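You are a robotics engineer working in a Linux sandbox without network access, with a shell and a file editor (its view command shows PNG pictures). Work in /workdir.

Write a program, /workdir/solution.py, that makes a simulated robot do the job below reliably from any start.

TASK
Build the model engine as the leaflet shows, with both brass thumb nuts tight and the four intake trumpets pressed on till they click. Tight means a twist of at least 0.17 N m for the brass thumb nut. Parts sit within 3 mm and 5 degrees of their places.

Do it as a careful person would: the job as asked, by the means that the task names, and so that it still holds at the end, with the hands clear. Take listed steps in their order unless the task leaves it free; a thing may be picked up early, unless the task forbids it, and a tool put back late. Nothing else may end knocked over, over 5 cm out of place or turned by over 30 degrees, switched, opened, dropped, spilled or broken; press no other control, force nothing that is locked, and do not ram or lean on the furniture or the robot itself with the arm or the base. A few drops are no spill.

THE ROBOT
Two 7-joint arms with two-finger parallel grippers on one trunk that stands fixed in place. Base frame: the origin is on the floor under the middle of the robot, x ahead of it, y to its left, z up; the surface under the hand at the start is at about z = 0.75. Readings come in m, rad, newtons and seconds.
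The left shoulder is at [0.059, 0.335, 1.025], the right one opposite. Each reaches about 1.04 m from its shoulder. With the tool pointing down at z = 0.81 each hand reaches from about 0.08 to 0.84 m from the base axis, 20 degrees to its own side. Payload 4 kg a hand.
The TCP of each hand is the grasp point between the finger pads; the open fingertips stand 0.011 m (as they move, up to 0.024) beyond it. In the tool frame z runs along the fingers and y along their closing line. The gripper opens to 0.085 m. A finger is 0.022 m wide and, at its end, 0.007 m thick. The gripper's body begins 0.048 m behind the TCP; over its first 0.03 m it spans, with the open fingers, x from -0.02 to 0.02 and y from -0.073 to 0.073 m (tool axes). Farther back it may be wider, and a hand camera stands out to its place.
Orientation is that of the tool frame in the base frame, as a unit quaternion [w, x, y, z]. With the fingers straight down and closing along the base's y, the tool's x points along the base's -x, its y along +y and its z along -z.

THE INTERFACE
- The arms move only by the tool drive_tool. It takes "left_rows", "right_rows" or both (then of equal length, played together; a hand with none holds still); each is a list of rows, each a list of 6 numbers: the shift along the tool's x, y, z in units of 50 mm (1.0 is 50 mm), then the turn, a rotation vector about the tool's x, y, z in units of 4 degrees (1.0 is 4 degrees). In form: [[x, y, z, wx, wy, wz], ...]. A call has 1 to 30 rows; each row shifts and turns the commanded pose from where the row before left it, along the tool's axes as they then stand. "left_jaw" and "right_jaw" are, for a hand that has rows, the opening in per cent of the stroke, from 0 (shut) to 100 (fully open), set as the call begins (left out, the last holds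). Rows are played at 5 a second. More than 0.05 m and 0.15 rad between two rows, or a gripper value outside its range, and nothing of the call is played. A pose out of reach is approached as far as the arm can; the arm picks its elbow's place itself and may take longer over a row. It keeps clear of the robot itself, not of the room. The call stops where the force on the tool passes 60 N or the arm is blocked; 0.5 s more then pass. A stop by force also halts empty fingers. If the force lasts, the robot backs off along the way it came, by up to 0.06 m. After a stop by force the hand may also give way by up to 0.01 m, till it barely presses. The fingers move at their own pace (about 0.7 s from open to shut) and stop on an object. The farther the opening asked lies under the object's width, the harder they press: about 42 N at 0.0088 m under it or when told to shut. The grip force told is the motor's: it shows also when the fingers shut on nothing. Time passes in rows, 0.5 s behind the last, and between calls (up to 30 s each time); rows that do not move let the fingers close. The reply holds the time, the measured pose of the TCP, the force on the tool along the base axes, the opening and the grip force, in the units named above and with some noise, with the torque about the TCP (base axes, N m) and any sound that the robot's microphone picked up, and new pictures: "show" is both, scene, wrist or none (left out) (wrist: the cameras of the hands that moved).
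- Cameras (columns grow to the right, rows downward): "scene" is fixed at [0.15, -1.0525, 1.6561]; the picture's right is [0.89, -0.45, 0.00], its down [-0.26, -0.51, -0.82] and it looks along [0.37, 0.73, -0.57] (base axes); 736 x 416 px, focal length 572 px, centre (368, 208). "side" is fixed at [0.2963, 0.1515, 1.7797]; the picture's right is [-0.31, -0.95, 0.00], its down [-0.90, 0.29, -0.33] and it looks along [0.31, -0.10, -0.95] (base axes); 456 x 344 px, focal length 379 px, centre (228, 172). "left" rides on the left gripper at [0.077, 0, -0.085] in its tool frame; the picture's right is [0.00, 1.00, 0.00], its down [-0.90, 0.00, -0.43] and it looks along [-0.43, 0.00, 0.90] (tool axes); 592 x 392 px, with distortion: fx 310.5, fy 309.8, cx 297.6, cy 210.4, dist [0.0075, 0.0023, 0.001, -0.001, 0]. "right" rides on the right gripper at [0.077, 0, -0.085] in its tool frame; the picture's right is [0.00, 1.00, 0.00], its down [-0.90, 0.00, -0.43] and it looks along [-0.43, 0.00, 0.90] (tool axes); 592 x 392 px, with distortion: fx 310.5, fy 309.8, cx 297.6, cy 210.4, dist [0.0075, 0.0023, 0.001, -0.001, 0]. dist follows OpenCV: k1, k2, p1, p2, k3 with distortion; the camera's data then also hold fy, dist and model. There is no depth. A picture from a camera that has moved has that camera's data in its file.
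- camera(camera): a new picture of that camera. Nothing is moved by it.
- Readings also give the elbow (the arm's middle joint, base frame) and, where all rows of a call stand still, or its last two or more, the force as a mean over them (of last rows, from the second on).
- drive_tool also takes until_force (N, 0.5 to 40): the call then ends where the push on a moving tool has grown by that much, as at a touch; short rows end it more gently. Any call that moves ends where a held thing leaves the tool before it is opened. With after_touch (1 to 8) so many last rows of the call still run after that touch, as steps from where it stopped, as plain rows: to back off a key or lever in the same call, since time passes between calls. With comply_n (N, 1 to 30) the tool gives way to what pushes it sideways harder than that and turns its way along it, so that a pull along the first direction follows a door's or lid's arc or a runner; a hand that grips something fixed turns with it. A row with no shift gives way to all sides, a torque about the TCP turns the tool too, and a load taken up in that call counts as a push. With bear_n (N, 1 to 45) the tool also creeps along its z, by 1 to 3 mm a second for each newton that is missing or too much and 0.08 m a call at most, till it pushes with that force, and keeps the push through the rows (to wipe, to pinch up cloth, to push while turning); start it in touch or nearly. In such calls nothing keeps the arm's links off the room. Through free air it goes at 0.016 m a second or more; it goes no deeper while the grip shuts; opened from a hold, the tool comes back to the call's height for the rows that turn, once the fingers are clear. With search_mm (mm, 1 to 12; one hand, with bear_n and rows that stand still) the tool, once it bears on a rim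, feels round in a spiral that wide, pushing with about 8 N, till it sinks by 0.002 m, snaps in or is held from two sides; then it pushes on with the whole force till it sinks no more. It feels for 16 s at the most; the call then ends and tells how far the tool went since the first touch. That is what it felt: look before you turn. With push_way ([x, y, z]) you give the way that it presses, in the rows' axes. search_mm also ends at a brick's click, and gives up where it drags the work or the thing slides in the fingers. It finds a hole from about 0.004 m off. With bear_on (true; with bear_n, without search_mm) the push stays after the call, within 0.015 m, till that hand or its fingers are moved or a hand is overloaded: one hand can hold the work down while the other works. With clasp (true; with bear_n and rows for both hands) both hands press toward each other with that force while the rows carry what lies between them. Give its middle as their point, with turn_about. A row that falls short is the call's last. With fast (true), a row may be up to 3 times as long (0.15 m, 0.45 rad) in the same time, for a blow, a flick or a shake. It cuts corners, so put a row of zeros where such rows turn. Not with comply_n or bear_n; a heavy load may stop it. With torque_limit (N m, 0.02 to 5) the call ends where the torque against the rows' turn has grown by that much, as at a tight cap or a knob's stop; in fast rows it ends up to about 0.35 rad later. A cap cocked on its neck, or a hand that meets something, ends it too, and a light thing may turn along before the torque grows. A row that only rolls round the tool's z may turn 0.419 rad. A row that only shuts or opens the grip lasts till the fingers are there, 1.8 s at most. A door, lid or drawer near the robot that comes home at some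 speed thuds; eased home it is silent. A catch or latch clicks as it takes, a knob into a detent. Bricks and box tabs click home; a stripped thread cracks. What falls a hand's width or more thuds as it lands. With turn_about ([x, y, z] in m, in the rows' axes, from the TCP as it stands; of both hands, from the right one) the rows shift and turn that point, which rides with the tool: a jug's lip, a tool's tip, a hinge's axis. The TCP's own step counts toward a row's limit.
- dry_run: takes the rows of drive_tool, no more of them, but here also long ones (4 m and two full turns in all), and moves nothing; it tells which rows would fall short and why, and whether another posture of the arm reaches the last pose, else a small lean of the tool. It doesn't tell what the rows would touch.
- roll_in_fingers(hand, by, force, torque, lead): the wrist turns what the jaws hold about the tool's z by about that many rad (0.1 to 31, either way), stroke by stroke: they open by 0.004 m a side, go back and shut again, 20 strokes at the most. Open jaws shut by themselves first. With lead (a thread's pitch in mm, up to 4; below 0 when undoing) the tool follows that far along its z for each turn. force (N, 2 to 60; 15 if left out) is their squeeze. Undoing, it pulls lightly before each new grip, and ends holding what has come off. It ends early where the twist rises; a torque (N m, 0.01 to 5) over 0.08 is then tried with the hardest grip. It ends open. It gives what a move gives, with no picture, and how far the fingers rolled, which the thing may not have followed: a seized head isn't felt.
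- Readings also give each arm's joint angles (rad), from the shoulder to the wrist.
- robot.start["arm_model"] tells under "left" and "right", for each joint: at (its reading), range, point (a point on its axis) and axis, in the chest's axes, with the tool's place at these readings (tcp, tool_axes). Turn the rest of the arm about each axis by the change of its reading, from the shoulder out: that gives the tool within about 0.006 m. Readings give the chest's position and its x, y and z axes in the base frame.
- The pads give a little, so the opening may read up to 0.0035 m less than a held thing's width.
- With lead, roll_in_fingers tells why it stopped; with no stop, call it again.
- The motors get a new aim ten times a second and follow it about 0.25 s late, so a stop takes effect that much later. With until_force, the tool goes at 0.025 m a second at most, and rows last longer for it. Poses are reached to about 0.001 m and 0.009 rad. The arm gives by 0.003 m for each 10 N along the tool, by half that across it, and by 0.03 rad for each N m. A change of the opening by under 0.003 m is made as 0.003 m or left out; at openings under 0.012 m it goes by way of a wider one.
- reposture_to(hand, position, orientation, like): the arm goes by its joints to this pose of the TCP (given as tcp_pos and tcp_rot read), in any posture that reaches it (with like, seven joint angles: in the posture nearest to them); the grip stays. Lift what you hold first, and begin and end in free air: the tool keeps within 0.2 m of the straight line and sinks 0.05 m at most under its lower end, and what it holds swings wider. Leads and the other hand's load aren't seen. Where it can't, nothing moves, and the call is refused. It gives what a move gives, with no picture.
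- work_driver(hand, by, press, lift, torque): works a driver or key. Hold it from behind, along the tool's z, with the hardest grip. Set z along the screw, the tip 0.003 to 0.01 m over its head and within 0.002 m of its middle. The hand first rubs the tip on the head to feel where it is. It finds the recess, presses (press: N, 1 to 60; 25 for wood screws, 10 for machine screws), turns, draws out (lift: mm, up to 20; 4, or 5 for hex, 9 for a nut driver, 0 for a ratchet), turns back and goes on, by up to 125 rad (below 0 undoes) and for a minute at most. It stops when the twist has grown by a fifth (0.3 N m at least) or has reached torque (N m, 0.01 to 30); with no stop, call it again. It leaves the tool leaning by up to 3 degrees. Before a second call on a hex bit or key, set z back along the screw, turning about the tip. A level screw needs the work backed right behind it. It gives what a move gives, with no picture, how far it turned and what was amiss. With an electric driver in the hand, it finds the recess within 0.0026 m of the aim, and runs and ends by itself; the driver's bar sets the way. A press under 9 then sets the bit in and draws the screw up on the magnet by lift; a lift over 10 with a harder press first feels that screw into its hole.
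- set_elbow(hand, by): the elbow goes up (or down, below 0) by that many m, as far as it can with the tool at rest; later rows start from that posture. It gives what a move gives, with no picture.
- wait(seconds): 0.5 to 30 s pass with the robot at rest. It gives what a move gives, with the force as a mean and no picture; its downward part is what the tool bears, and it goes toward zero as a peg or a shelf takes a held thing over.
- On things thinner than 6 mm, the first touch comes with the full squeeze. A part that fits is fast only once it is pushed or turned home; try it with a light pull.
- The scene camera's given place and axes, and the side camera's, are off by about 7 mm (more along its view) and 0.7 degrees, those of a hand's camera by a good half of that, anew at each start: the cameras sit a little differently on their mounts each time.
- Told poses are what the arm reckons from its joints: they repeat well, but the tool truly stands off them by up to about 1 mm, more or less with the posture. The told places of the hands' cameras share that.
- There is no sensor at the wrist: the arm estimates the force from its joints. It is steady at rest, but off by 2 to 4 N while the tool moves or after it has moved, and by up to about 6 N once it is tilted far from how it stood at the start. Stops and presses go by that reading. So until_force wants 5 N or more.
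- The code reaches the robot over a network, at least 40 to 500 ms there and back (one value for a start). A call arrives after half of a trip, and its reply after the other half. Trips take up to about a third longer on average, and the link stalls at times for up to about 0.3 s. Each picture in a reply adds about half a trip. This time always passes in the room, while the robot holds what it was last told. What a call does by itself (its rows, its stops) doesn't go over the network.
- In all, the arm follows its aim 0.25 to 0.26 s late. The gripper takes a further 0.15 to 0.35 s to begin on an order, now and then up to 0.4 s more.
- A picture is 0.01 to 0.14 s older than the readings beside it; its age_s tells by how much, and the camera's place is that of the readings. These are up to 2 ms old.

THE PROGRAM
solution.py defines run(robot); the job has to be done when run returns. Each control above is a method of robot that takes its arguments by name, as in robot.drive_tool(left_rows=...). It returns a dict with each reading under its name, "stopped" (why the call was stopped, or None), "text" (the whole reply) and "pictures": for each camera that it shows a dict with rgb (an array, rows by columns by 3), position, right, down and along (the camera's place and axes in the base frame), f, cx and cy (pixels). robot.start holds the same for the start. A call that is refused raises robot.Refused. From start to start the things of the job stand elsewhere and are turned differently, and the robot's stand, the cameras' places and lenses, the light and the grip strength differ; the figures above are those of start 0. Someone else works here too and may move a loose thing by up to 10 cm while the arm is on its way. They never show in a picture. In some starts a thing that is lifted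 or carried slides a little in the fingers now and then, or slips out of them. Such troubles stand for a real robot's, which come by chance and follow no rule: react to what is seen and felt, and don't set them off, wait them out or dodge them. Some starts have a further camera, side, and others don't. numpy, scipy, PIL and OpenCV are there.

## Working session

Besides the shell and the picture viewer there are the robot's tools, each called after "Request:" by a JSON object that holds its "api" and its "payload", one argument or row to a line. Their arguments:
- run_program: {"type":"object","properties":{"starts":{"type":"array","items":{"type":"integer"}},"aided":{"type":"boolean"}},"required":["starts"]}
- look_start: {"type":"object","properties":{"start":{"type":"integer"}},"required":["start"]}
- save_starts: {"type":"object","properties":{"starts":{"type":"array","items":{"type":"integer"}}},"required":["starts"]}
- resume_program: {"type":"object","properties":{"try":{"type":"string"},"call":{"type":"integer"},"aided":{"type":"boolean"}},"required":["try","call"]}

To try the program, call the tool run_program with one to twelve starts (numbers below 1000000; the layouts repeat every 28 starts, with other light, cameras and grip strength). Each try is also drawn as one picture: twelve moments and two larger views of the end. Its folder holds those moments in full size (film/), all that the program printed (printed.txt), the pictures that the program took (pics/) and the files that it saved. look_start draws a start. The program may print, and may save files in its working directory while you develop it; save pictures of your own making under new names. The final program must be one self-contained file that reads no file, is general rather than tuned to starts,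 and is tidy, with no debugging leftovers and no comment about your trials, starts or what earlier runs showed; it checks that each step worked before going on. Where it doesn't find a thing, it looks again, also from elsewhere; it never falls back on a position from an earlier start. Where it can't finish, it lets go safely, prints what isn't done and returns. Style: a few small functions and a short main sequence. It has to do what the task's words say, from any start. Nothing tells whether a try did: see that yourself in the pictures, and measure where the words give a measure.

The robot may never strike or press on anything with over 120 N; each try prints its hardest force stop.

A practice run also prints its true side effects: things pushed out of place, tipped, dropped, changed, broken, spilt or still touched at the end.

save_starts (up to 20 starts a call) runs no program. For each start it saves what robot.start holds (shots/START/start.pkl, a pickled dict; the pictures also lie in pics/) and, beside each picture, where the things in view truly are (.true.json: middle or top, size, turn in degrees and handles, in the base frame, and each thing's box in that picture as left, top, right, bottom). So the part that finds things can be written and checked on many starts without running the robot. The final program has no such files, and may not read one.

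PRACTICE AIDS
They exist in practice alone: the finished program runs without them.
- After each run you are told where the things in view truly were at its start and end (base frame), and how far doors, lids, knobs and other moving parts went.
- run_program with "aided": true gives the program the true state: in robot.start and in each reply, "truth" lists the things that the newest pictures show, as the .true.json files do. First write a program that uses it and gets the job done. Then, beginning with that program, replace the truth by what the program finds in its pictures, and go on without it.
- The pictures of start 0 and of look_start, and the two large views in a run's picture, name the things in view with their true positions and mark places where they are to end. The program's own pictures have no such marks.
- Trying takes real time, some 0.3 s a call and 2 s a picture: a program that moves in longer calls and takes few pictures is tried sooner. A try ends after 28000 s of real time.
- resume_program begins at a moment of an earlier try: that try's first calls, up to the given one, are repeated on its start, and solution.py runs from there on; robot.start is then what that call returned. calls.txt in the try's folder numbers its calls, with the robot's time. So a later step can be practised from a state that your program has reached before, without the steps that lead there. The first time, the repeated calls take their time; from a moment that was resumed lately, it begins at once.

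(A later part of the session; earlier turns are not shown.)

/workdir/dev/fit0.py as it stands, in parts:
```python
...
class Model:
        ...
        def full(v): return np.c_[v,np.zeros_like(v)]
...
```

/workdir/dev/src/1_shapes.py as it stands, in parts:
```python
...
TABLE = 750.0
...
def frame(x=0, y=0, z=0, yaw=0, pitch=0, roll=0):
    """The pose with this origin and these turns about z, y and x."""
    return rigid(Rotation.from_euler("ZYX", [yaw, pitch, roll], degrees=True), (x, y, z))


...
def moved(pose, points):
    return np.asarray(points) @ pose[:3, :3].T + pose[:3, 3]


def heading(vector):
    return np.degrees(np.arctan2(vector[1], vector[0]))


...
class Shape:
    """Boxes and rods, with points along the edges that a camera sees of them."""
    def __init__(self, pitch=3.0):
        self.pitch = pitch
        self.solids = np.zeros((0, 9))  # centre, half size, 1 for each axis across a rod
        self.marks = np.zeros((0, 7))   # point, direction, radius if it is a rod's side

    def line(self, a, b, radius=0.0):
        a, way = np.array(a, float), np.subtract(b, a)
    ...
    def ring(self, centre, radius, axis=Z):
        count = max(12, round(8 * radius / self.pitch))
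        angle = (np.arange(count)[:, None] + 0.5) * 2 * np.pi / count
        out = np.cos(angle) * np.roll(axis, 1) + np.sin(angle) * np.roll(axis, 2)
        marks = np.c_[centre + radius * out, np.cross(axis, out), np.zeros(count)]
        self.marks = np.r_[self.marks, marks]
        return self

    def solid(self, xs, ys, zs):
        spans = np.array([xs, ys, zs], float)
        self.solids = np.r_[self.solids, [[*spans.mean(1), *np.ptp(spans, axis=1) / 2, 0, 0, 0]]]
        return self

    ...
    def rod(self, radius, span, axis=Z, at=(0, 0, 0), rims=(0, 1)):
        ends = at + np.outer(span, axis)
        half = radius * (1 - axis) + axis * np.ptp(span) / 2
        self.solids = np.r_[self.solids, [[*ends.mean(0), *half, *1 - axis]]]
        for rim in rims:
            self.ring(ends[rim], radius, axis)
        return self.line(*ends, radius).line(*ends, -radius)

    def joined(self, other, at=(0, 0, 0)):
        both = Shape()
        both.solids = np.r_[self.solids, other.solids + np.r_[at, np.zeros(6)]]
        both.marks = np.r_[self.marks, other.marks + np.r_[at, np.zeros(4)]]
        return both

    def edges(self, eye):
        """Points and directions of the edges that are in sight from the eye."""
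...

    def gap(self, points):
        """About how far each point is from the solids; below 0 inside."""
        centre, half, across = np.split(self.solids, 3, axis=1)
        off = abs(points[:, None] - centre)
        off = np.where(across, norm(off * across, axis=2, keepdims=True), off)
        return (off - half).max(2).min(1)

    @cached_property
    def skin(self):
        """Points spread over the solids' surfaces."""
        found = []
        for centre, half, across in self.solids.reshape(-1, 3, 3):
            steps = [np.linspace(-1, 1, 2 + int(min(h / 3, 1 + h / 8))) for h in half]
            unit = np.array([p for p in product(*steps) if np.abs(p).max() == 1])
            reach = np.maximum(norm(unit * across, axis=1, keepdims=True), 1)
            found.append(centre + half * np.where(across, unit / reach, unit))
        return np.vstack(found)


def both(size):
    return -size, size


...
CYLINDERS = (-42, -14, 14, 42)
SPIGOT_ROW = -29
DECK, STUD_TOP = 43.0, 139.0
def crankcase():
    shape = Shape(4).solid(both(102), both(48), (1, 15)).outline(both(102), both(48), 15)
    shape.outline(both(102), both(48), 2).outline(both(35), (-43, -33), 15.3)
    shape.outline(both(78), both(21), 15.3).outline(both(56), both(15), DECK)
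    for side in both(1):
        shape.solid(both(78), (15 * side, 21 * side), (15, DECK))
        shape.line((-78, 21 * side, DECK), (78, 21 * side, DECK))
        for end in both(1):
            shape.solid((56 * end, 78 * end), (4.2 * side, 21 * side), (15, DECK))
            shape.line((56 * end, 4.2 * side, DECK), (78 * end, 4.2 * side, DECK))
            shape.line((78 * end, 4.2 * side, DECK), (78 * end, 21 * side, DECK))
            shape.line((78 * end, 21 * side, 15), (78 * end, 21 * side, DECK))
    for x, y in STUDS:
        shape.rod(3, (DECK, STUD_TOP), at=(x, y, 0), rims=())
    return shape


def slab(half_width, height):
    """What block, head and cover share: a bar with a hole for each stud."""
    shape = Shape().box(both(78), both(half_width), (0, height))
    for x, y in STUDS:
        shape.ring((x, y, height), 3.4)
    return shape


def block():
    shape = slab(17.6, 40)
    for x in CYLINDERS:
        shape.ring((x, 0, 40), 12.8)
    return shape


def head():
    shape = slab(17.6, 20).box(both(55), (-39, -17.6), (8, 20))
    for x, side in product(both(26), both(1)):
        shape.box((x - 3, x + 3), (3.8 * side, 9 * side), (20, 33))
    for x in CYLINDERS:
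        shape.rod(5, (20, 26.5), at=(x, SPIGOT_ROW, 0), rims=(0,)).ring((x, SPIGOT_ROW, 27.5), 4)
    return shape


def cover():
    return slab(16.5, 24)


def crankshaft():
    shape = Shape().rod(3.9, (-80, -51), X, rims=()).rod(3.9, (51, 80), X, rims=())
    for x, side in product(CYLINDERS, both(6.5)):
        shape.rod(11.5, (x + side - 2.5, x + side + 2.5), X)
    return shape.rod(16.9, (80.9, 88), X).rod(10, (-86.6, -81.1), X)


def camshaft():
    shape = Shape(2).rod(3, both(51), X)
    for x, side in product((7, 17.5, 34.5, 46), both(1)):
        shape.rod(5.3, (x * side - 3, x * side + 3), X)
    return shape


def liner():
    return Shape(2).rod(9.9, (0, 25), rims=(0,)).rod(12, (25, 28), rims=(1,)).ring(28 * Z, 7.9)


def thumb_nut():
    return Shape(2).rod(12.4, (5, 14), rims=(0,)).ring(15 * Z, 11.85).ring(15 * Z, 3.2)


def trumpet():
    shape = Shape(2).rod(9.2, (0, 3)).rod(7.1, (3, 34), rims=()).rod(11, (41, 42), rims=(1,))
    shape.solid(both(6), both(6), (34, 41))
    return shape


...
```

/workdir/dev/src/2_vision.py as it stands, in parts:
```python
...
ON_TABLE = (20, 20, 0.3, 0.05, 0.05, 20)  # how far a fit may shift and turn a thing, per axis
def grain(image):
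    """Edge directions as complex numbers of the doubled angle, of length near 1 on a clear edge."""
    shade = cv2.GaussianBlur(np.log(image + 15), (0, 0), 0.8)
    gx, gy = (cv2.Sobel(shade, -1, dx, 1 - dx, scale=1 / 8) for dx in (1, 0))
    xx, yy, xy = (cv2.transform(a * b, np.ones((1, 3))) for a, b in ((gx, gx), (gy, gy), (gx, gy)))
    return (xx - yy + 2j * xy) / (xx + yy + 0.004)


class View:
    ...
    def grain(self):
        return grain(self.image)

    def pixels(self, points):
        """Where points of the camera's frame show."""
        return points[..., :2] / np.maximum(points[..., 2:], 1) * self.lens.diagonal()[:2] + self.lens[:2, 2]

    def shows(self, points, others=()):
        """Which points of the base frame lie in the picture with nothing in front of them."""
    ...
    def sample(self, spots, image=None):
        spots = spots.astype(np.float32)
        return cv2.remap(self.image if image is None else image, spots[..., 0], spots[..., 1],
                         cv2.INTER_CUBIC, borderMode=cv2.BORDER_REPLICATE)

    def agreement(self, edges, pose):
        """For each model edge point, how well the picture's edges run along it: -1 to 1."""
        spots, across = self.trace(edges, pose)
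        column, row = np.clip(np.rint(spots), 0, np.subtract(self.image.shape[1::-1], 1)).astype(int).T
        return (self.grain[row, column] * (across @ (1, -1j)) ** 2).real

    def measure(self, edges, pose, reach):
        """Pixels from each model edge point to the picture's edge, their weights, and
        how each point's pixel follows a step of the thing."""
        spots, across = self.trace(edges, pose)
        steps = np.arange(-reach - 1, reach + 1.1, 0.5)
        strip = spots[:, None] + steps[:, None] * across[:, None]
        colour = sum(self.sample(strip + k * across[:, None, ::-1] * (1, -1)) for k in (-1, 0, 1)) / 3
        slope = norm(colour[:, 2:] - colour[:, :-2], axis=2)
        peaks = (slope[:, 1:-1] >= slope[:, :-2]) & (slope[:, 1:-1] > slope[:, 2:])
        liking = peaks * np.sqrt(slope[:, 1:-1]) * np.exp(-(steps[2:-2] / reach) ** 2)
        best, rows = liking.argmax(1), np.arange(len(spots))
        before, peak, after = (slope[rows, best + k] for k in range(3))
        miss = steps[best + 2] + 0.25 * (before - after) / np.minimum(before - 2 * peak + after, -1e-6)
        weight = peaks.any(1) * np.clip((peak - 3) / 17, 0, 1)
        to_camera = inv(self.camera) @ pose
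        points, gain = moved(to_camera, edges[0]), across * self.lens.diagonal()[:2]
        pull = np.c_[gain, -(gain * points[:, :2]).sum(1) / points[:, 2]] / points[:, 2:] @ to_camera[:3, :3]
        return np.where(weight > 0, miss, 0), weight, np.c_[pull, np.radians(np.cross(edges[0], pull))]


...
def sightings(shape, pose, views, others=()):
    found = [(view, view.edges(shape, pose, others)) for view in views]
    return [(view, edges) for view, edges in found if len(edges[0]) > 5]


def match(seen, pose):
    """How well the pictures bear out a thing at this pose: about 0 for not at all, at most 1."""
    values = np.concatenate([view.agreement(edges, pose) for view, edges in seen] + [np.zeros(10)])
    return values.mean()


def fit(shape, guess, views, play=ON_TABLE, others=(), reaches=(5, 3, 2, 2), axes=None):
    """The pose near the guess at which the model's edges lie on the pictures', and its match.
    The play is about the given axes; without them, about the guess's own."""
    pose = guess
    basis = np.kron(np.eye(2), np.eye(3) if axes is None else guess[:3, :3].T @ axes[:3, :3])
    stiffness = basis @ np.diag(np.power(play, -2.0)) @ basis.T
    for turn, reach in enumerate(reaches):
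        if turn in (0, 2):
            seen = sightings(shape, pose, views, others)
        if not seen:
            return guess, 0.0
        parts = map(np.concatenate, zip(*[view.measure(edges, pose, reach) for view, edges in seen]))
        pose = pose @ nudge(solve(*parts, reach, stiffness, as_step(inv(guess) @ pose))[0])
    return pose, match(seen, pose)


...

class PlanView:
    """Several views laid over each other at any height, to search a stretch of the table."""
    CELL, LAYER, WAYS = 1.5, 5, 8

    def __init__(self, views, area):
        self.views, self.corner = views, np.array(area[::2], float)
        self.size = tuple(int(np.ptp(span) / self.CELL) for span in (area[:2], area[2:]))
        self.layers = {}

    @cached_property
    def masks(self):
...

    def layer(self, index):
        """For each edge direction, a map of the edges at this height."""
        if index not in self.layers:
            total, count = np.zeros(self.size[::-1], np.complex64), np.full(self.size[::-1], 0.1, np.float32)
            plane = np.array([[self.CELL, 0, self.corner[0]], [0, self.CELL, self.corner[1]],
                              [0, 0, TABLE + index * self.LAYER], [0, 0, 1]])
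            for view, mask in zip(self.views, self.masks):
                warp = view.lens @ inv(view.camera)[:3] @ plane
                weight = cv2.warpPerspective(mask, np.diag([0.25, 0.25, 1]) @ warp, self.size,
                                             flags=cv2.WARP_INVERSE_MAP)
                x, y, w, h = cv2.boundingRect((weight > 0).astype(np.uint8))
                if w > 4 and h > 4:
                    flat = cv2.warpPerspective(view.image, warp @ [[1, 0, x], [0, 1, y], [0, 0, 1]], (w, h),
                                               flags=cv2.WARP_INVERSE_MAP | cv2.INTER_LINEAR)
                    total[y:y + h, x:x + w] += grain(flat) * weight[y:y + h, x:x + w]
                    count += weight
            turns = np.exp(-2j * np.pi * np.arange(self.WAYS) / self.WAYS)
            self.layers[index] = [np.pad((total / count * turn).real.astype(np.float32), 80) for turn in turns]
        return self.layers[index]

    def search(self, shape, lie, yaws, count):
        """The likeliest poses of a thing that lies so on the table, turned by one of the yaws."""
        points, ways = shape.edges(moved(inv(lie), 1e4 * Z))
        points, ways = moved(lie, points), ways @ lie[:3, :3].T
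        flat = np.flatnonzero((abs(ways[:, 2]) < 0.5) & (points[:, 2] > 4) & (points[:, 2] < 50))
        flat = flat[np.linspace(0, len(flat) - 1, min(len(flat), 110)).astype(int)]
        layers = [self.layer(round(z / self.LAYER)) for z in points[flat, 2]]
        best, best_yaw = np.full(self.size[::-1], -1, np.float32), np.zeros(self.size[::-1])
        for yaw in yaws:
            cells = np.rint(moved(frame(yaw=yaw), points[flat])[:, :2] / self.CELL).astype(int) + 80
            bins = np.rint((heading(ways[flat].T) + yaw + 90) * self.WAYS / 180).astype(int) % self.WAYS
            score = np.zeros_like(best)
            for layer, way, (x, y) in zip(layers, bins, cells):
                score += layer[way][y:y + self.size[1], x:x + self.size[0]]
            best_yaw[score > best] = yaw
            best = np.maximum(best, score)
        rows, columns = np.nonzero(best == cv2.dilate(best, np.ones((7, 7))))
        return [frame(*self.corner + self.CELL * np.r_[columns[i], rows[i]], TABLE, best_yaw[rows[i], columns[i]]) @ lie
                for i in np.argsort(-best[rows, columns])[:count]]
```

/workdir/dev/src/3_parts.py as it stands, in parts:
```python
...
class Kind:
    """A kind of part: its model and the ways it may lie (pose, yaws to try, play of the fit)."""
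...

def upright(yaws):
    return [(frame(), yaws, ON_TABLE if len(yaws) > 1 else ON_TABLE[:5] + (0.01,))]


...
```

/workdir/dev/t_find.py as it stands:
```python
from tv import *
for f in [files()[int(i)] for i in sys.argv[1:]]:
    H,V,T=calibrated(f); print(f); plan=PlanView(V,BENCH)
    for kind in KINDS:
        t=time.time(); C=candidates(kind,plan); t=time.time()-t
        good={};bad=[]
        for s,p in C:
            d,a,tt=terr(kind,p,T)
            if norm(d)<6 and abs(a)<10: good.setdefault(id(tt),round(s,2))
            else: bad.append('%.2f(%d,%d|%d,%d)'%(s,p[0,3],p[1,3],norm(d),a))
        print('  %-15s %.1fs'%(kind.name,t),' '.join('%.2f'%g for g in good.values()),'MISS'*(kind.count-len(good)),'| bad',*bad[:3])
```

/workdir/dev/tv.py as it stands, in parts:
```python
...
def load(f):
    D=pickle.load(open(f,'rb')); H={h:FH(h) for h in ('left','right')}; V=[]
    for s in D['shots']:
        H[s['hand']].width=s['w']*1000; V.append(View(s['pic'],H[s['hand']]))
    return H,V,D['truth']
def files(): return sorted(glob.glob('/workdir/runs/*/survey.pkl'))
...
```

View /workdir/view/a.png

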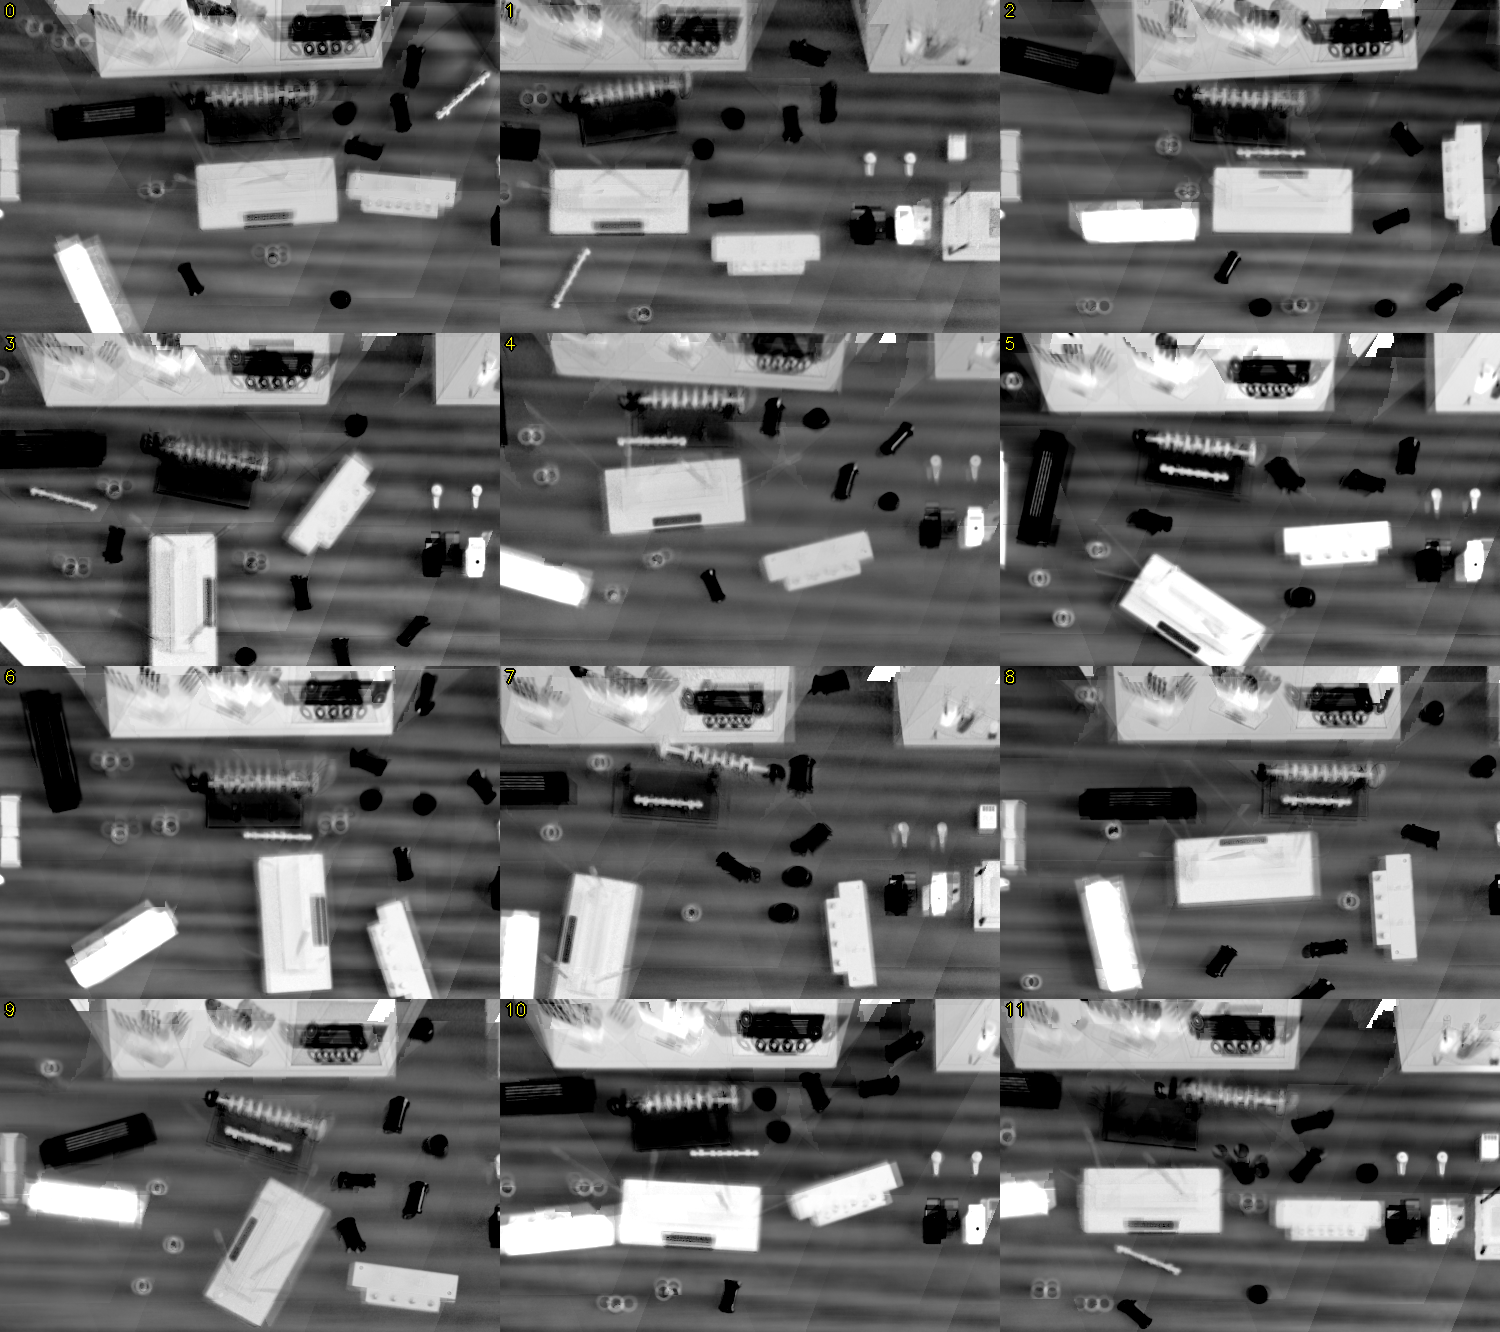

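```bash
cd /workdir/dev; python - <<'E'
s=open('src/1_shapes.py').read()
def rep(a,b,n=1):
    global s
    assert s.count(a)>=1,a
    s=s.replace(a,b)
rep("""        self.marks = np.zeros((0, 7))   # point, direction, radius if it is a rod's side
""","""        self.marks = np.zeros((0, 7))   # point, direction, radius if it is a rod's side
        self.probes = np.zeros((0, 5))  # point, +1 where it is (-1: is not) cool, the same for warm
""")
rep("""    def joined(self""","""    def paint(self, xs, ys, zs, cool=0, warm=0):
        self.probes = np.r_[self.probes, [(*point, cool, warm) for point in product(xs, ys, zs)]]
        return self

    def joined(self""")
rep("""        shape.rod(3, (DECK, STUD_TOP), at=(x, y, 0), rims=())
    return shape
""","""        shape.rod(3, (DECK, STUD_TOP), at=(x, y, 0), rims=())
    shape.paint(range(-30, 31, 10), [38], [15], cool=1).paint(range(-30, 31, 10), [-38], [15], cool=-1)
    return shape.paint(both(92), (-40, 0, 40), [15], cool=1)
""")
rep("""        shape.ring((x, 0, 40), 12.8)
    return shape
""","""        shape.ring((x, 0, 40), 12.8)
    return shape.paint(both(68), both(8), [30], cool=1).paint(both(28), both(12), [30], cool=1)
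""")
rep(""".ring((x, SPIGOT_ROW, 27.5), 4)
    return shape
""",""".ring((x, SPIGOT_ROW, 27.5), 4)
    return shape.paint((-70, -40, 0, 40, 70), [0], [15], cool=1).paint(CYLINDERS, [-30], [15], cool=1)
""")
rep("return slab(16.5, 24)","return slab(16.5, 24).paint(range(-70, 71, 28), both(12), [18], warm=1)")
rep("""        shape.rod(11.5, (x + side - 2.5, x + side + 2.5), X)
""","""        shape.rod(11.5, (x + side - 2.5, x + side + 2.5), X).paint([x + side], [0], [5], cool=1)
        shape.paint([x + side], [3 * side], [0], cool=-1)
    shape.paint([84.5], (-8, 0, 8), [5], cool=1).paint([-84], (-4, 0, 4), [2], warm=1)
""")
rep("""        shape.rod(5.3, (x * side - 3, x * side + 3), X)
    return shape
""","""        shape.rod(5.3, (x * side - 3, x * side + 3), X).paint([x * side], both(1), [2], cool=1)
    return shape.paint(range(-48, 49, 16), both(12), [0], cool=-1).paint(both(58), both(1), [0], cool=-1)
""")
rep("""    return Shape(2).rod(9.9, (0, 25), rims=(0,)).rod(12, (25, 28), rims=(1,)).ring(28 * Z, 7.9)
""","""    shape = Shape(2).rod(9.9, (0, 25), rims=(0,)).rod(12, (25, 28), rims=(1,)).ring(28 * Z, 7.9)
    return shape.paint(both(7), both(7), [28], cool=1)
""")
rep("""    return Shape(2).rod(12.4, (5, 14), rims=(0,)).ring(15 * Z, 11.85).ring(15 * Z, 3.2)
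""","""    shape = Shape(2).rod(12.4, (5, 14), rims=(0,)).ring(15 * Z, 11.85).ring(15 * Z, 3.2)
    return shape.paint(both(6), both(6), [13], warm=1)
""")
rep("""    shape.solid(both(6), both(6), (34, 41))
    return shape
""","""    return shape.solid(both(6), both(6), (34, 41)).paint([0], both(4), (4, 15, 27, 38), warm=1)
""")
open('src/1_shapes.py','w').write(s)
s=open('src/2_vision.py').read()
rep("""    def pixels(self""","""    @cached_property
    def warmth(self):
        return np.log((self.image[..., 0] + 10) / (self.image[..., 2] + 10))

    @cached_property
    def tint(self):
        \"\"\"How much cooler and how much warmer than the wooden table each pixel is, 0 to 1.\"\"\"
        more = self.warmth - self.hand.wood
        return np.clip((np.dstack([-more, more]) - 0.1) / 0.35, 0, 1).astype(np.float32)

    def pixels(self""")
rep("""    def measure(self""","""    def colouring(self, shape, pose, others=()):
        \"\"\"How many of the model's colour probes the picture bears out, and how many it could.\"\"\"
        points = moved(pose, shape.probes[:, :3])
        seen = self.shows(points, others)
        tints = self.sample(self.pixels(moved(inv(self.camera), points))[None], self.tint)[0]
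        return (tints * shape.probes[:, 3:])[seen].sum(), shape.probes[seen, 3:].clip(0).sum()

    def measure(self""")
rep("""def match(seen, pose):
    \"\"\"How well the pictures bear out a thing at this pose: about 0 for not at all, at most 1.\"\"\"
    values = np.concatenate([view.agreement(edges, pose) for view, edges in seen] + [np.zeros(10)])
    return values.mean()
""","""def match(shape, pose, views, others=()):
    \"\"\"How well the pictures bear out a thing at this pose: about 0 for not at all, at most 1.\"\"\"
    lines = [view.agreement(edges, pose) for view, edges in sightings(shape, pose, views, others)]
    borne_out, possible = np.sum([view.colouring(shape, pose, others) for view in views], axis=0)
    return 0.6 * np.concatenate(lines + [np.zeros(10)]).mean() + 0.4 * borne_out / (possible + 1)
""")
rep("return pose, match(seen, pose)","return pose, match(shape, pose, views, others)")
a=s.index("    def layer(self")
s=s[:a]+'''    def layer(self, index):
        """Maps of what lies at this height: one for each edge direction, then the two tints."""
        if index not in self.layers:
            total = np.zeros((*self.size[::-1], 5), np.float32)
            plane = np.array([[self.CELL, 0, self.corner[0]], [0, self.CELL, self.corner[1]],
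                              [0, 0, TABLE + index * self.LAYER], [0, 0, 1]])
            for view, mask in zip(self.views, self.masks):
                warp = view.lens @ inv(view.camera)[:3] @ plane
                weight = flattened(mask, np.diag([0.25, 0.25, 1]) @ warp, self.size)
                x, y, w, h = cv2.boundingRect((weight > 0).astype(np.uint8))
                if w > 4 and h > 4:
                    warp = warp @ [[1, 0, x], [0, 1, y], [0, 0, 1]]
                    lines, tint = grain(flattened(view.image, warp, (w, h))), flattened(view.tint, warp, (w, h))
                    maps = np.dstack([lines.real, lines.imag, tint, np.ones((h, w), np.float32)])
                    total[y:y + h, x:x + w] += maps * weight[y:y + h, x:x + w, None]
            real, imaginary, *tints = np.moveaxis(total[..., :4] / (total[..., 4:] + 0.1), 2, 0)
            angles = np.arange(self.WAYS, dtype=np.float32) * 2 * np.pi / self.WAYS
            maps = [real * np.cos(angle) + imaginary * np.sin(angle) for angle in angles] + tints
            self.layers[index] = [np.pad(one, self.RIM) for one in maps]
        return self.layers[index]

    def under(self, point, which):
        """One of the maps, shifted so that each cell holds what lies at this offset from it."""
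        x, y = np.rint(point[:2] / self.CELL).astype(int) + self.RIM
        return self.layer(round(point[2] / self.LAYER))[which][y:y + self.size[1], x:x + self.size[0]]

    def search(self, shape, lie, yaws, count):
        """The likeliest poses of a thing that lies so on the table, turned by one of the yaws."""
        points, ways = shape.edges(moved(inv(lie), 1e4 * Z))
        level = np.flatnonzero((abs(ways @ lie[2, :3]) < 0.5) & (moved(lie, points)[:, 2] > 4))
        level = level[np.linspace(0, len(level) - 1, min(len(level), 90)).astype(int)]
        share = 0.7 * len(level) / shape.probes[:, 3:].clip(0).sum()
        best, best_yaw = np.full(self.size[::-1], -1, np.float32), np.zeros(self.size[::-1])
        for yaw in yaws:
            pose, score = frame(yaw=yaw) @ lie, np.zeros_like(best)
            for point, (cool, warm) in zip(moved(pose, shape.probes[:, :3]), shape.probes[:, 3:]):
                score += np.float32(share * (cool + warm)) * self.under(point, -1 if warm else -2)
            for point, way in zip(moved(pose, points[level]), ways[level] @ pose[:3, :3].T):
                score += self.under(point, round((heading(way) + 90) * self.WAYS / 180) % self.WAYS)
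            best_yaw[score > best] = yaw
            best = np.maximum(best, score)
        peaks = np.argwhere(best == cv2.dilate(best, np.ones((7, 7))))
        peaks = peaks[np.argsort(-best[tuple(peaks.T)])[:count]]
        return [frame(*self.corner + self.CELL * peak[::-1], TABLE, best_yaw[tuple(peak)]) @ lie for peak in peaks]
'''
rep("CELL, LAYER, WAYS = 1.5, 5, 8","CELL, LAYER, WAYS, RIM = 1.5, 5, 8, 80")
rep("class PlanView:","""def flattened(image, warp, size):
    return cv2.warpPerspective(image, warp, size, flags=cv2.WARP_INVERSE_MAP | cv2.INTER_LINEAR)


class PlanView:""")
open('src/2_vision.py','w').write(s)
s=open('src/3_parts.py').read()
a=s.index('def upright'); b=s.index('KINDS =')
s=s[:a]+'''def turned(lie, step, play=ON_TABLE, ends=(0, 180)):
    return [(lie, range(end, end + 180, step), play) for end in ends]


SLOPING = (20, 20, 8, 0.01, 8, 20)  # a shaft lies on the table, on a wooden rest or half on each
STANDING = [(frame(), [0], ON_TABLE[:5] + (0.01,))]

CRANKCASE = Kind("crankcase", crankcase(), 1, turned(frame(), 3))
BLOCK = Kind("cylinder block", block(), 1, turned(frame(), 3, ends=[0]))
HEAD = Kind("cylinder head", head(), 1, turned(frame(), 3))
COVER = Kind("cam cover", cover(), 1, turned(frame(), 3, ends=[0]))
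CRANKSHAFT = Kind("crankshaft", crankshaft(), 1, turned(frame(z=24), 3, SLOPING) + turned(frame(z=15), 3, SLOPING))
CAMSHAFT = Kind("camshaft", camshaft(), 1, turned(frame(z=17), 4, SLOPING, [0]) + turned(frame(z=7), 4, SLOPING, [0]))
LINER = Kind("cylinder liner", liner(), 4, STANDING)
NUT = Kind("thumb nut", thumb_nut(), 2, STANDING)
TRUMPET = Kind("intake trumpet", trumpet(), 4, turned(frame(-21, 0, 9.2, pitch=87.5), 10) + STANDING)
'''+s[b:]
rep("tries=6","tries=3")
open('src/3_parts.py','w').write(s)
s=open('tv.py').read()
rep("    return H,V,D['truth']","    for h in H.values(): h.wood=np.median([v.warmth for v in V if v.hand is h])\n    return H,V,D['truth']")
open('tv.py','w').write(s)
E
(python t_find.py 0 1 2 3 4 5 6 > /tmp/a.txt &  sleep 2; python t_find.py 7 8 9 10 11 12 > /tmp/b.txt; wait); sleep 15; cat /tmp/a.txt /tmp/b.txt | sort -s -k1,2 | cut -c1-130 | grep -v workdir
```

```text
  cam cover       0.7s 0.68  | bad 0.54(713,147|14,0) 0.45(711,162|29,-3)
  cam cover       0.7s 0.76  | bad 0.59(684,311|13,0) 0.54(682,296|27,0)
  cam cover       0.6s 0.77  | bad 0.55(789,191|27,0) 0.41(781,224|16,-14)
  cam cover       0.7s 0.72  | bad 0.54(718,209|20,0) 0.50(718,257|28,0)
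  cam cover       0.8s 0.66  | bad 0.41(785,317|28,-2)
  cam cover       0.7s 0.71  | bad 0.55(676,236|6,1) 0.44(697,231|28,1)
  cam cover       0.7s 0.70  | bad 0.57(754,215|6,0) 0.40(762,234|16,-14)
  cam cover       0.8s 0.75  | bad 0.50(720,308|28,0) 0.46(720,256|23,0)
  cam cover       0.8s 0.72  | bad 0.49(696,117|27,0) 0.40(696,154|64,0)
  cam cover       0.6s 0.69  | bad 0.54(685,165|12,0) 0.43(681,180|27,0)
  cam cover       0.7s 0.67  | bad 0.44(748,219|27,0) 0.42(744,275|28,-1)
  cam cover       0.7s 0.72  | bad 0.43(757,264|28,0) 0.35(764,264|28,0)
  cam cover       0.7s 0.74  | bad 0.46(689,152|35,0) 0.41(684,126|62,0)
  camshaft        1.4s 0.35  | bad 0.30(748,-393|10,2) 0.28(790,-504|115,-43) 0.27(575,350|766,-34)
  camshaft        1.4s 0.30  | bad 0.24(580,539|359,-66) 0.16(576,523|342,-63) 0.16(575,504|324,-65)
  camshaft        1.4s  MISS | bad 0.28(577,433|241,7) 0.26(704,473|275,13) 0.26(514,-515|732,17)
  camshaft        1.4s  MISS | bad 0.26(581,449|452,2) 0.25(513,-514|551,9) 0.24(571,446|452,12)
  camshaft        1.5s  MISS | bad 0.26(574,349|463,6) 0.26(580,350|464,-9) 0.24(578,338|453,-5)
  camshaft        1.5s  MISS | bad 0.29(630,451|394,-7) 0.26(560,-513|610,0) 0.24(624,451|396,7)
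  camshaft        1.5s 0.38  | bad 0.27(574,349|470,10) 0.26(579,350|471,-6) 0.25(413,-148|230,6)
  camshaft        1.5s  MISS | bad 0.29(575,498|467,10) 0.29(581,492|460,0) 0.28(571,497|467,7)
  camshaft        1.5s 0.42  | bad 0.25(574,349|451,23) 0.24(575,148|261,8) 0.20(569,348|451,20)
  camshaft        1.5s 0.36  | bad 0.33(580,498|429,13) 0.30(573,499|428,24) 0.26(571,498|427,24)
  camshaft        1.5s  MISS | bad 0.29(513,-513|446,11) 0.28(511,-513|447,10) 0.27(576,449|559,14)
  camshaft        1.6s 0.29  | bad 0.26(573,348|538,8) 0.25(580,350|538,-7) 0.22(569,349|539,7)
  camshaft        1.6s  MISS | bad 0.26(572,447|493,7) 0.26(511,-513|500,0) 0.22(509,-513|502,0)
  crankcase       2.4s 0.66  | bad 0.47(491,36|12,170) 0.44(490,53|29,179) 0.43(491,52|28,177)
  crankcase       2.4s 0.86  | bad 0.44(499,-5|30,-179) 0.43(443,31|36,0) 0.43(450,26|27,1)
  crankcase       2.4s 0.80  | bad 0.46(506,-124|28,179) 0.43(533,-76|26,0) 0.43(527,-86|14,11)
  crankcase       2.4s 0.80  | bad 0.52(438,153|22,0) 0.46(405,172|28,-1) 0.42(465,179|31,179)
  crankcase       2.5s 0.77  | bad 0.44(583,119|11,9) 0.44(566,120|28,-2) 0.43(609,119|14,170)
  crankcase       2.5s 0.69  | bad 0.46(597,-124|1,-179) 0.42(567,-123|29,178) 0.41(583,-123|13,-168)
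  crankcase       2.5s 0.82  | bad 0.52(643,36|12,2) 0.49(682,39|27,179) 0.43(632,34|23,-15)
  crankcase       2.5s 0.84  | bad 0.56(460,161|21,0) 0.46(485,178|21,-14) 0.45(484,166|9,7)
  crankcase       2.5s 0.74  | bad 0.45(569,-69|28,178) 0.45(625,-66|27,0) 0.45(613,-67|15,-9)
  crankcase       2.5s 0.79  | bad 0.46(583,70|11,6) 0.45(631,70|36,179) 0.44(609,70|14,169)
  crankcase       2.6s 0.77  | bad 0.46(578,-102|29,-1) 0.43(634,-99|27,179) 0.43(592,-102|15,-10)
  crankcase       2.6s 0.75  | bad 0.49(508,-115|26,179) 0.44(510,-108|33,173) 0.43(513,-169|27,0)
  crankcase       2.6s 0.84  | bad 0.51(574,36|22,0) 0.49(562,14|10,-1) 0.42(589,13|16,-173)
  crankshaft      3.9s 0.43  | bad 0.30(742,-62|10,0) 0.26(557,-183|218,-176) 0.25(549,-525|501,8)
  crankshaft      4.0s 0.46  | bad 0.28(546,-319|473,-4) 0.28(543,-326|481,-7) 0.26(544,-319|474,-15)
  crankshaft      4.0s 0.47  | bad 0.30(540,-441|456,4) 0.30(703,-15|1,-179) 0.28(705,-13|9,1)
  crankshaft      4.0s 0.48  | bad 0.33(752,-27|12,-3) 0.28(540,-373|409,-169) 0.25(537,-388|423,-174)
  crankshaft      4.0s 0.48  | bad 0.33(745,-36|6,-1) 0.31(746,-42|9,-1) 0.26(538,-378|396,-5)
  crankshaft      4.2s 0.45  | bad 0.31(711,-82|1,-179) 0.31(715,-82|10,0) 0.26(532,-302|283,-87)
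  crankshaft      4.2s 0.44  | bad 0.32(722,-98|1,179) 0.29(726,-98|9,-1) 0.24(603,201|322,8)
  crankshaft      4.3s 0.46  | bad 0.30(787,20|2,-178) 0.30(791,-23|44,178) 0.30(610,-438|491,5)
  crankshaft      4.3s 0.49  | bad 0.32(727,4|9,2) 0.31(724,2|1,179) 0.28(550,-426|464,2)
  crankshaft      4.3s 0.45  | bad 0.29(732,-177|1,179) 0.25(548,-524|392,5) 0.25(738,-174|12,0)
  crankshaft      4.4s 0.47  | bad 0.34(748,-79|11,0) 0.32(741,-78|1,179) 0.28(737,-22|56,3)
  crankshaft      4.4s 0.48  | bad 0.30(538,-441|509,-6) 0.30(732,29|3,-179) 0.27(732,-11|39,178)
  crankshaft      4.4s 0.46  | bad 0.30(731,2|11,0) 0.28(546,-440|474,-4) 0.26(611,-212|238,-171)
  cylinder block  1.1s 0.87  | bad 0.64(423,148|27,0) 0.57(474,170|28,0)
  cylinder block  1.0s 0.84  | bad 0.61(527,400|28,0) 0.50(579,380|27,0)
  cylinder block  1.0s 0.81  | bad 0.57(553,114|25,0) 0.55(555,59|30,0)
  cylinder block  1.1s 0.83  | bad 0.57(398,224|29,0) 0.50(438,263|26,0)
  cylinder block  1.0s 0.86  | bad 0.59(660,38|253,21) 0.56(521,229|27,0)
  cylinder block  0.9s 0.80  | bad 0.59(605,320|27,0) 0.57(661,318|28,0)
  cylinder block  1.1s 0.82  | bad 0.65(455,138|27,0) 0.58(485,90|28,0)
  cylinder block  1.1s 0.85  | bad 0.59(414,275|27,0) 0.51(469,270|28,0)
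  cylinder block  1.0s 0.87  | bad 0.66(463,126|28,0) 0.59(517,138|27,0)
  cylinder block  1.1s 0.82  | bad 0.63(589,146|27,0) 0.58(596,202|28,0)
  cylinder block  1.1s 0.80  | bad 0.59(542,185|27,0) 0.58(578,13|202,-8)
  cylinder block  1.0s 0.78  | bad 0.57(585,336|26,0) 0.57(590,282|28,0)
  cylinder block  1.0s 0.81  | bad 0.52(612,63|28,0) 0.49(609,7|27,0)
  cylinder head   2.6s 0.62  | bad 0.47(451,144|484,-58) 0.46(616,-122|183,-172) 0.45(617,-97|209,-169)
  cylinder head   2.5s 0.58  | bad 0.46(603,95|217,177) 0.45(567,135|243,-173) 0.45(601,98|211,0)
  cylinder head   2.5s 0.55  | bad 0.46(567,83|481,87) 0.45(567,92|490,84) 0.44(562,-102|294,-92)
  cylinder head   2.5s 0.57  | bad 0.45(492,-5|248,-141) 0.45(421,229|489,-101) 0.44(495,57|282,37)
  cylinder head   2.5s  MISS | bad 0.49(660,37|247,171) 0.48(675,15|222,-5) 0.45(669,16|233,172)
  cylinder head   2.5s 0.58  | bad 0.48(509,13|238,-38) 0.48(498,-2|227,-37) 0.48(467,-13|213,143)
  cylinder head   2.3s 0.56  | bad 0.44(497,-160|152,-13) 0.42(483,-107|182,168) 0.42(508,-104|189,163)
  cylinder head   2.7s 0.60  | bad 0.47(442,285|502,168) 0.44(481,145|379,-20) 0.43(463,125|361,-11)
  cylinder head   2.5s  MISS | bad 0.48(562,-46|247,-89) 0.48(565,-69|225,-91) 0.47(564,-82|212,-89)
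  cylinder head   2.1s  MISS | bad 0.49(521,-104|199,66) 0.48(538,-113|196,69) 0.47(504,-126|194,-110)
  cylinder head   2.5s 0.62  | bad 0.53(579,13|232,158) 0.51(579,-11|207,158) 0.48(581,37|255,158)
  cylinder head   2.6s 0.56  | bad 0.48(601,74|272,-179) 0.47(601,47|246,179) 0.46(603,309|503,3)
  cylinder head   2.5s  MISS | bad 0.48(446,164|375,177) 0.48(444,176|386,177) 0.48(447,155|366,177)
  cylinder liner  0.3s 0.64 0.61 0.59 0.58  | bad 0.53(463,162|170,0) 0.51(437,152|188,0) 0.50(546,-513|405,0)
  cylinder liner  0.3s 0.48 MISSMISSMISS | bad 0.56(514,403|134,0) 0.53(543,395|111,0) 0.52(570,384|90,0)
  cylinder liner  0.3s 0.52 0.46 MISSMISS | bad 0.53(570,-515|390,0) 0.52(558,72|71,0) 0.52(556,101|96,0)
  cylinder liner  0.3s 0.57 MISSMISSMISS | bad 0.56(388,214|155,0) 0.55(450,269|121,0) 0.53(408,229|138,0)
  cylinder liner  0.3s 0.59 0.57 0.56 MISS | bad 0.57(712,-478|566,0) 0.54(518,214|87,0) 0.52(534,266|141,0)
  cylinder liner  0.3s 0.61 0.59 0.58 MISS | bad 0.53(544,-411|562,0) 0.53(570,-411|562,0) 0.51(540,-409|561,0)
  cylinder liner  0.3s 0.64 0.63 0.59 0.57  | bad 0.53(463,125|176,0) 0.52(493,76|151,0) 0.52(449,148|192,0)
  cylinder liner  0.3s 0.63 0.56 0.51 MISS | bad 0.56(661,-431|462,0) 0.55(456,271|195,0) 0.54(485,268|165,0)
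  cylinder liner  0.3s 0.59 0.55 0.54 MISS | bad 0.51(450,122|131,0) 0.51(506,135|141,0) 0.51(546,-514|291,0)
  cylinder liner  0.3s 0.61 0.60 0.59 0.57  | bad 0.51(548,-516|554,0) 0.50(571,-513|553,0) 0.48(596,185|124,0)
  cylinder liner  0.3s 0.61 0.60 0.59 0.56  | bad 0.54(666,-479|562,0) 0.53(538,251|81,0) 0.50(543,-411|463,0)
  cylinder liner  0.3s 0.56 0.55 0.54 0.53  | bad 0.53(594,295|89,0) 0.53(595,268|92,0) 0.52(569,-359|284,0)
  cylinder liner  0.3s  MISSMISSMISSMISS | bad 0.56(545,-410|401,0) 0.55(667,-478|487,0) 0.52(611,-5|74,0)
  intake trumpet  1.4s 0.79 0.73 0.72 0.68  | bad 0.65(678,-224|1,-179) 0.63(816,-322|0,178) 0.63(459,2|1,-178)
  intake trumpet  1.3s 0.70 0.66 0.62 MISS | bad 0.68(586,-59|1,-179) 0.62(761,-193|1,173) 0.60(762,-192|1,-178)
  intake trumpet  1.3s 0.68 0.65 0.59 0.46  | bad 0.64(704,-297|0,177) 0.57(573,-305|3,178) 0.55(464,-381|1,-178)
  intake trumpet  1.3s 0.72 0.62 0.52 MISS | bad 0.63(556,129|2,-177) 0.55(543,-350|100,-2) 0.54(545,-350|102,54)
  intake trumpet  1.3s 0.60 0.58 0.57 0.57  | bad 0.58(697,-226|2,174) 0.54(591,-350|155,73) 0.54(796,-113|0,-178)
  intake trumpet  1.3s 0.75 0.75 0.73 0.63  | bad 0.69(615,52|0,-177) 0.66(689,-231|1,174) 0.63(741,-318|1,-179)
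  intake trumpet  1.2s 0.72 0.66 0.64 0.61  | bad 0.66(757,-232|1,179) 0.56(514,402|676,-160) 0.56(517,391|685,-156)
  intake trumpet  1.4s 0.75 0.73 0.71 MISS | bad 0.67(613,-36|1,177) 0.64(632,-154|0,178) 0.61(879,-174|0,178)
  intake trumpet  1.3s 0.78 0.73 0.73 0.61  | bad 0.70(474,-170|0,179) 0.65(641,-357|0,178) 0.62(424,-189|0,179)
  intake trumpet  1.3s 0.75 0.75 0.66 0.53  | bad 0.67(631,-214|1,178) 0.66(530,-236|0,-175) 0.57(752,-302|2,-178)
  intake trumpet  1.4s 0.72 0.59 0.54 0.53  | bad 0.66(767,-289|2,178) 0.53(471,-49|2,172) 0.52(776,-164|1,-178)
  intake trumpet  1.3s 0.78 0.66 0.64 0.60  | bad 0.59(715,-188|1,179) 0.55(438,109|1,179) 0.54(526,552|449,-149)
  intake trumpet  1.5s 0.76 0.75 0.69 0.65  | bad 0.69(414,-218|0,-176) 0.67(721,-256|1,-175) 0.65(469,-336|1,-178)
  thumb nut       0.1s 0.86 0.76  | bad 0.58(516,372|588,0) 0.52(520,394|610,0) 0.50(553,-456|265,0)
  thumb nut       0.2s 0.80 0.76  | bad 0.50(544,-241|258,0) 0.49(554,-242|253,0) 0.48(672,255|260,0)
  thumb nut       0.1s 0.81 0.80  | bad 0.55(553,-459|217,0) 0.54(516,372|469,0) 0.48(519,393|491,0)
  thumb nut       0.1s 0.75 0.66  | bad 0.57(516,467|546,0) 0.53(518,492|571,0) 0.52(545,-349|240,0)
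  thumb nut       0.1s 0.80 0.70  | bad 0.58(564,469|680,0) 0.54(571,495|703,0) 0.54(593,-349|84,0)
  thumb nut       0.1s 0.80 0.76  | bad 0.59(517,468|620,0) 0.56(545,-349|201,0) 0.55(554,-349|203,0)
  thumb nut       0.1s 0.78 0.75  | bad 0.56(516,371|652,0) 0.54(520,393|672,0) 0.51(554,-459|182,0)
  thumb nut       0.1s 0.84 0.83  | bad 0.55(520,541|668,0) 0.54(518,517|644,0) 0.53(544,-294|153,0)
  thumb nut       0.1s 0.74 0.59  | bad 0.55(516,372|794,0) 0.53(520,393|811,0) 0.52(542,-450|211,0)
  thumb nut       0.1s 0.76 0.56  | bad 0.57(516,371|750,0) 0.56(519,393|770,0) 0.51(555,-459|162,0)
  thumb nut       0.2s 0.67 0.63  | bad 0.60(515,467|612,0) 0.55(518,494|636,0) 0.54(544,-349|275,0)
  thumb nut       0.1s 0.83 0.76  | bad 0.59(517,516|609,0) 0.55(520,542|636,0) 0.49(544,-293|99,0)
  thumb nut       0.1s 0.83 0.77  | bad 0.58(519,468|556,0) 0.57(520,491|579,0) 0.55(546,-347|97,0)
```

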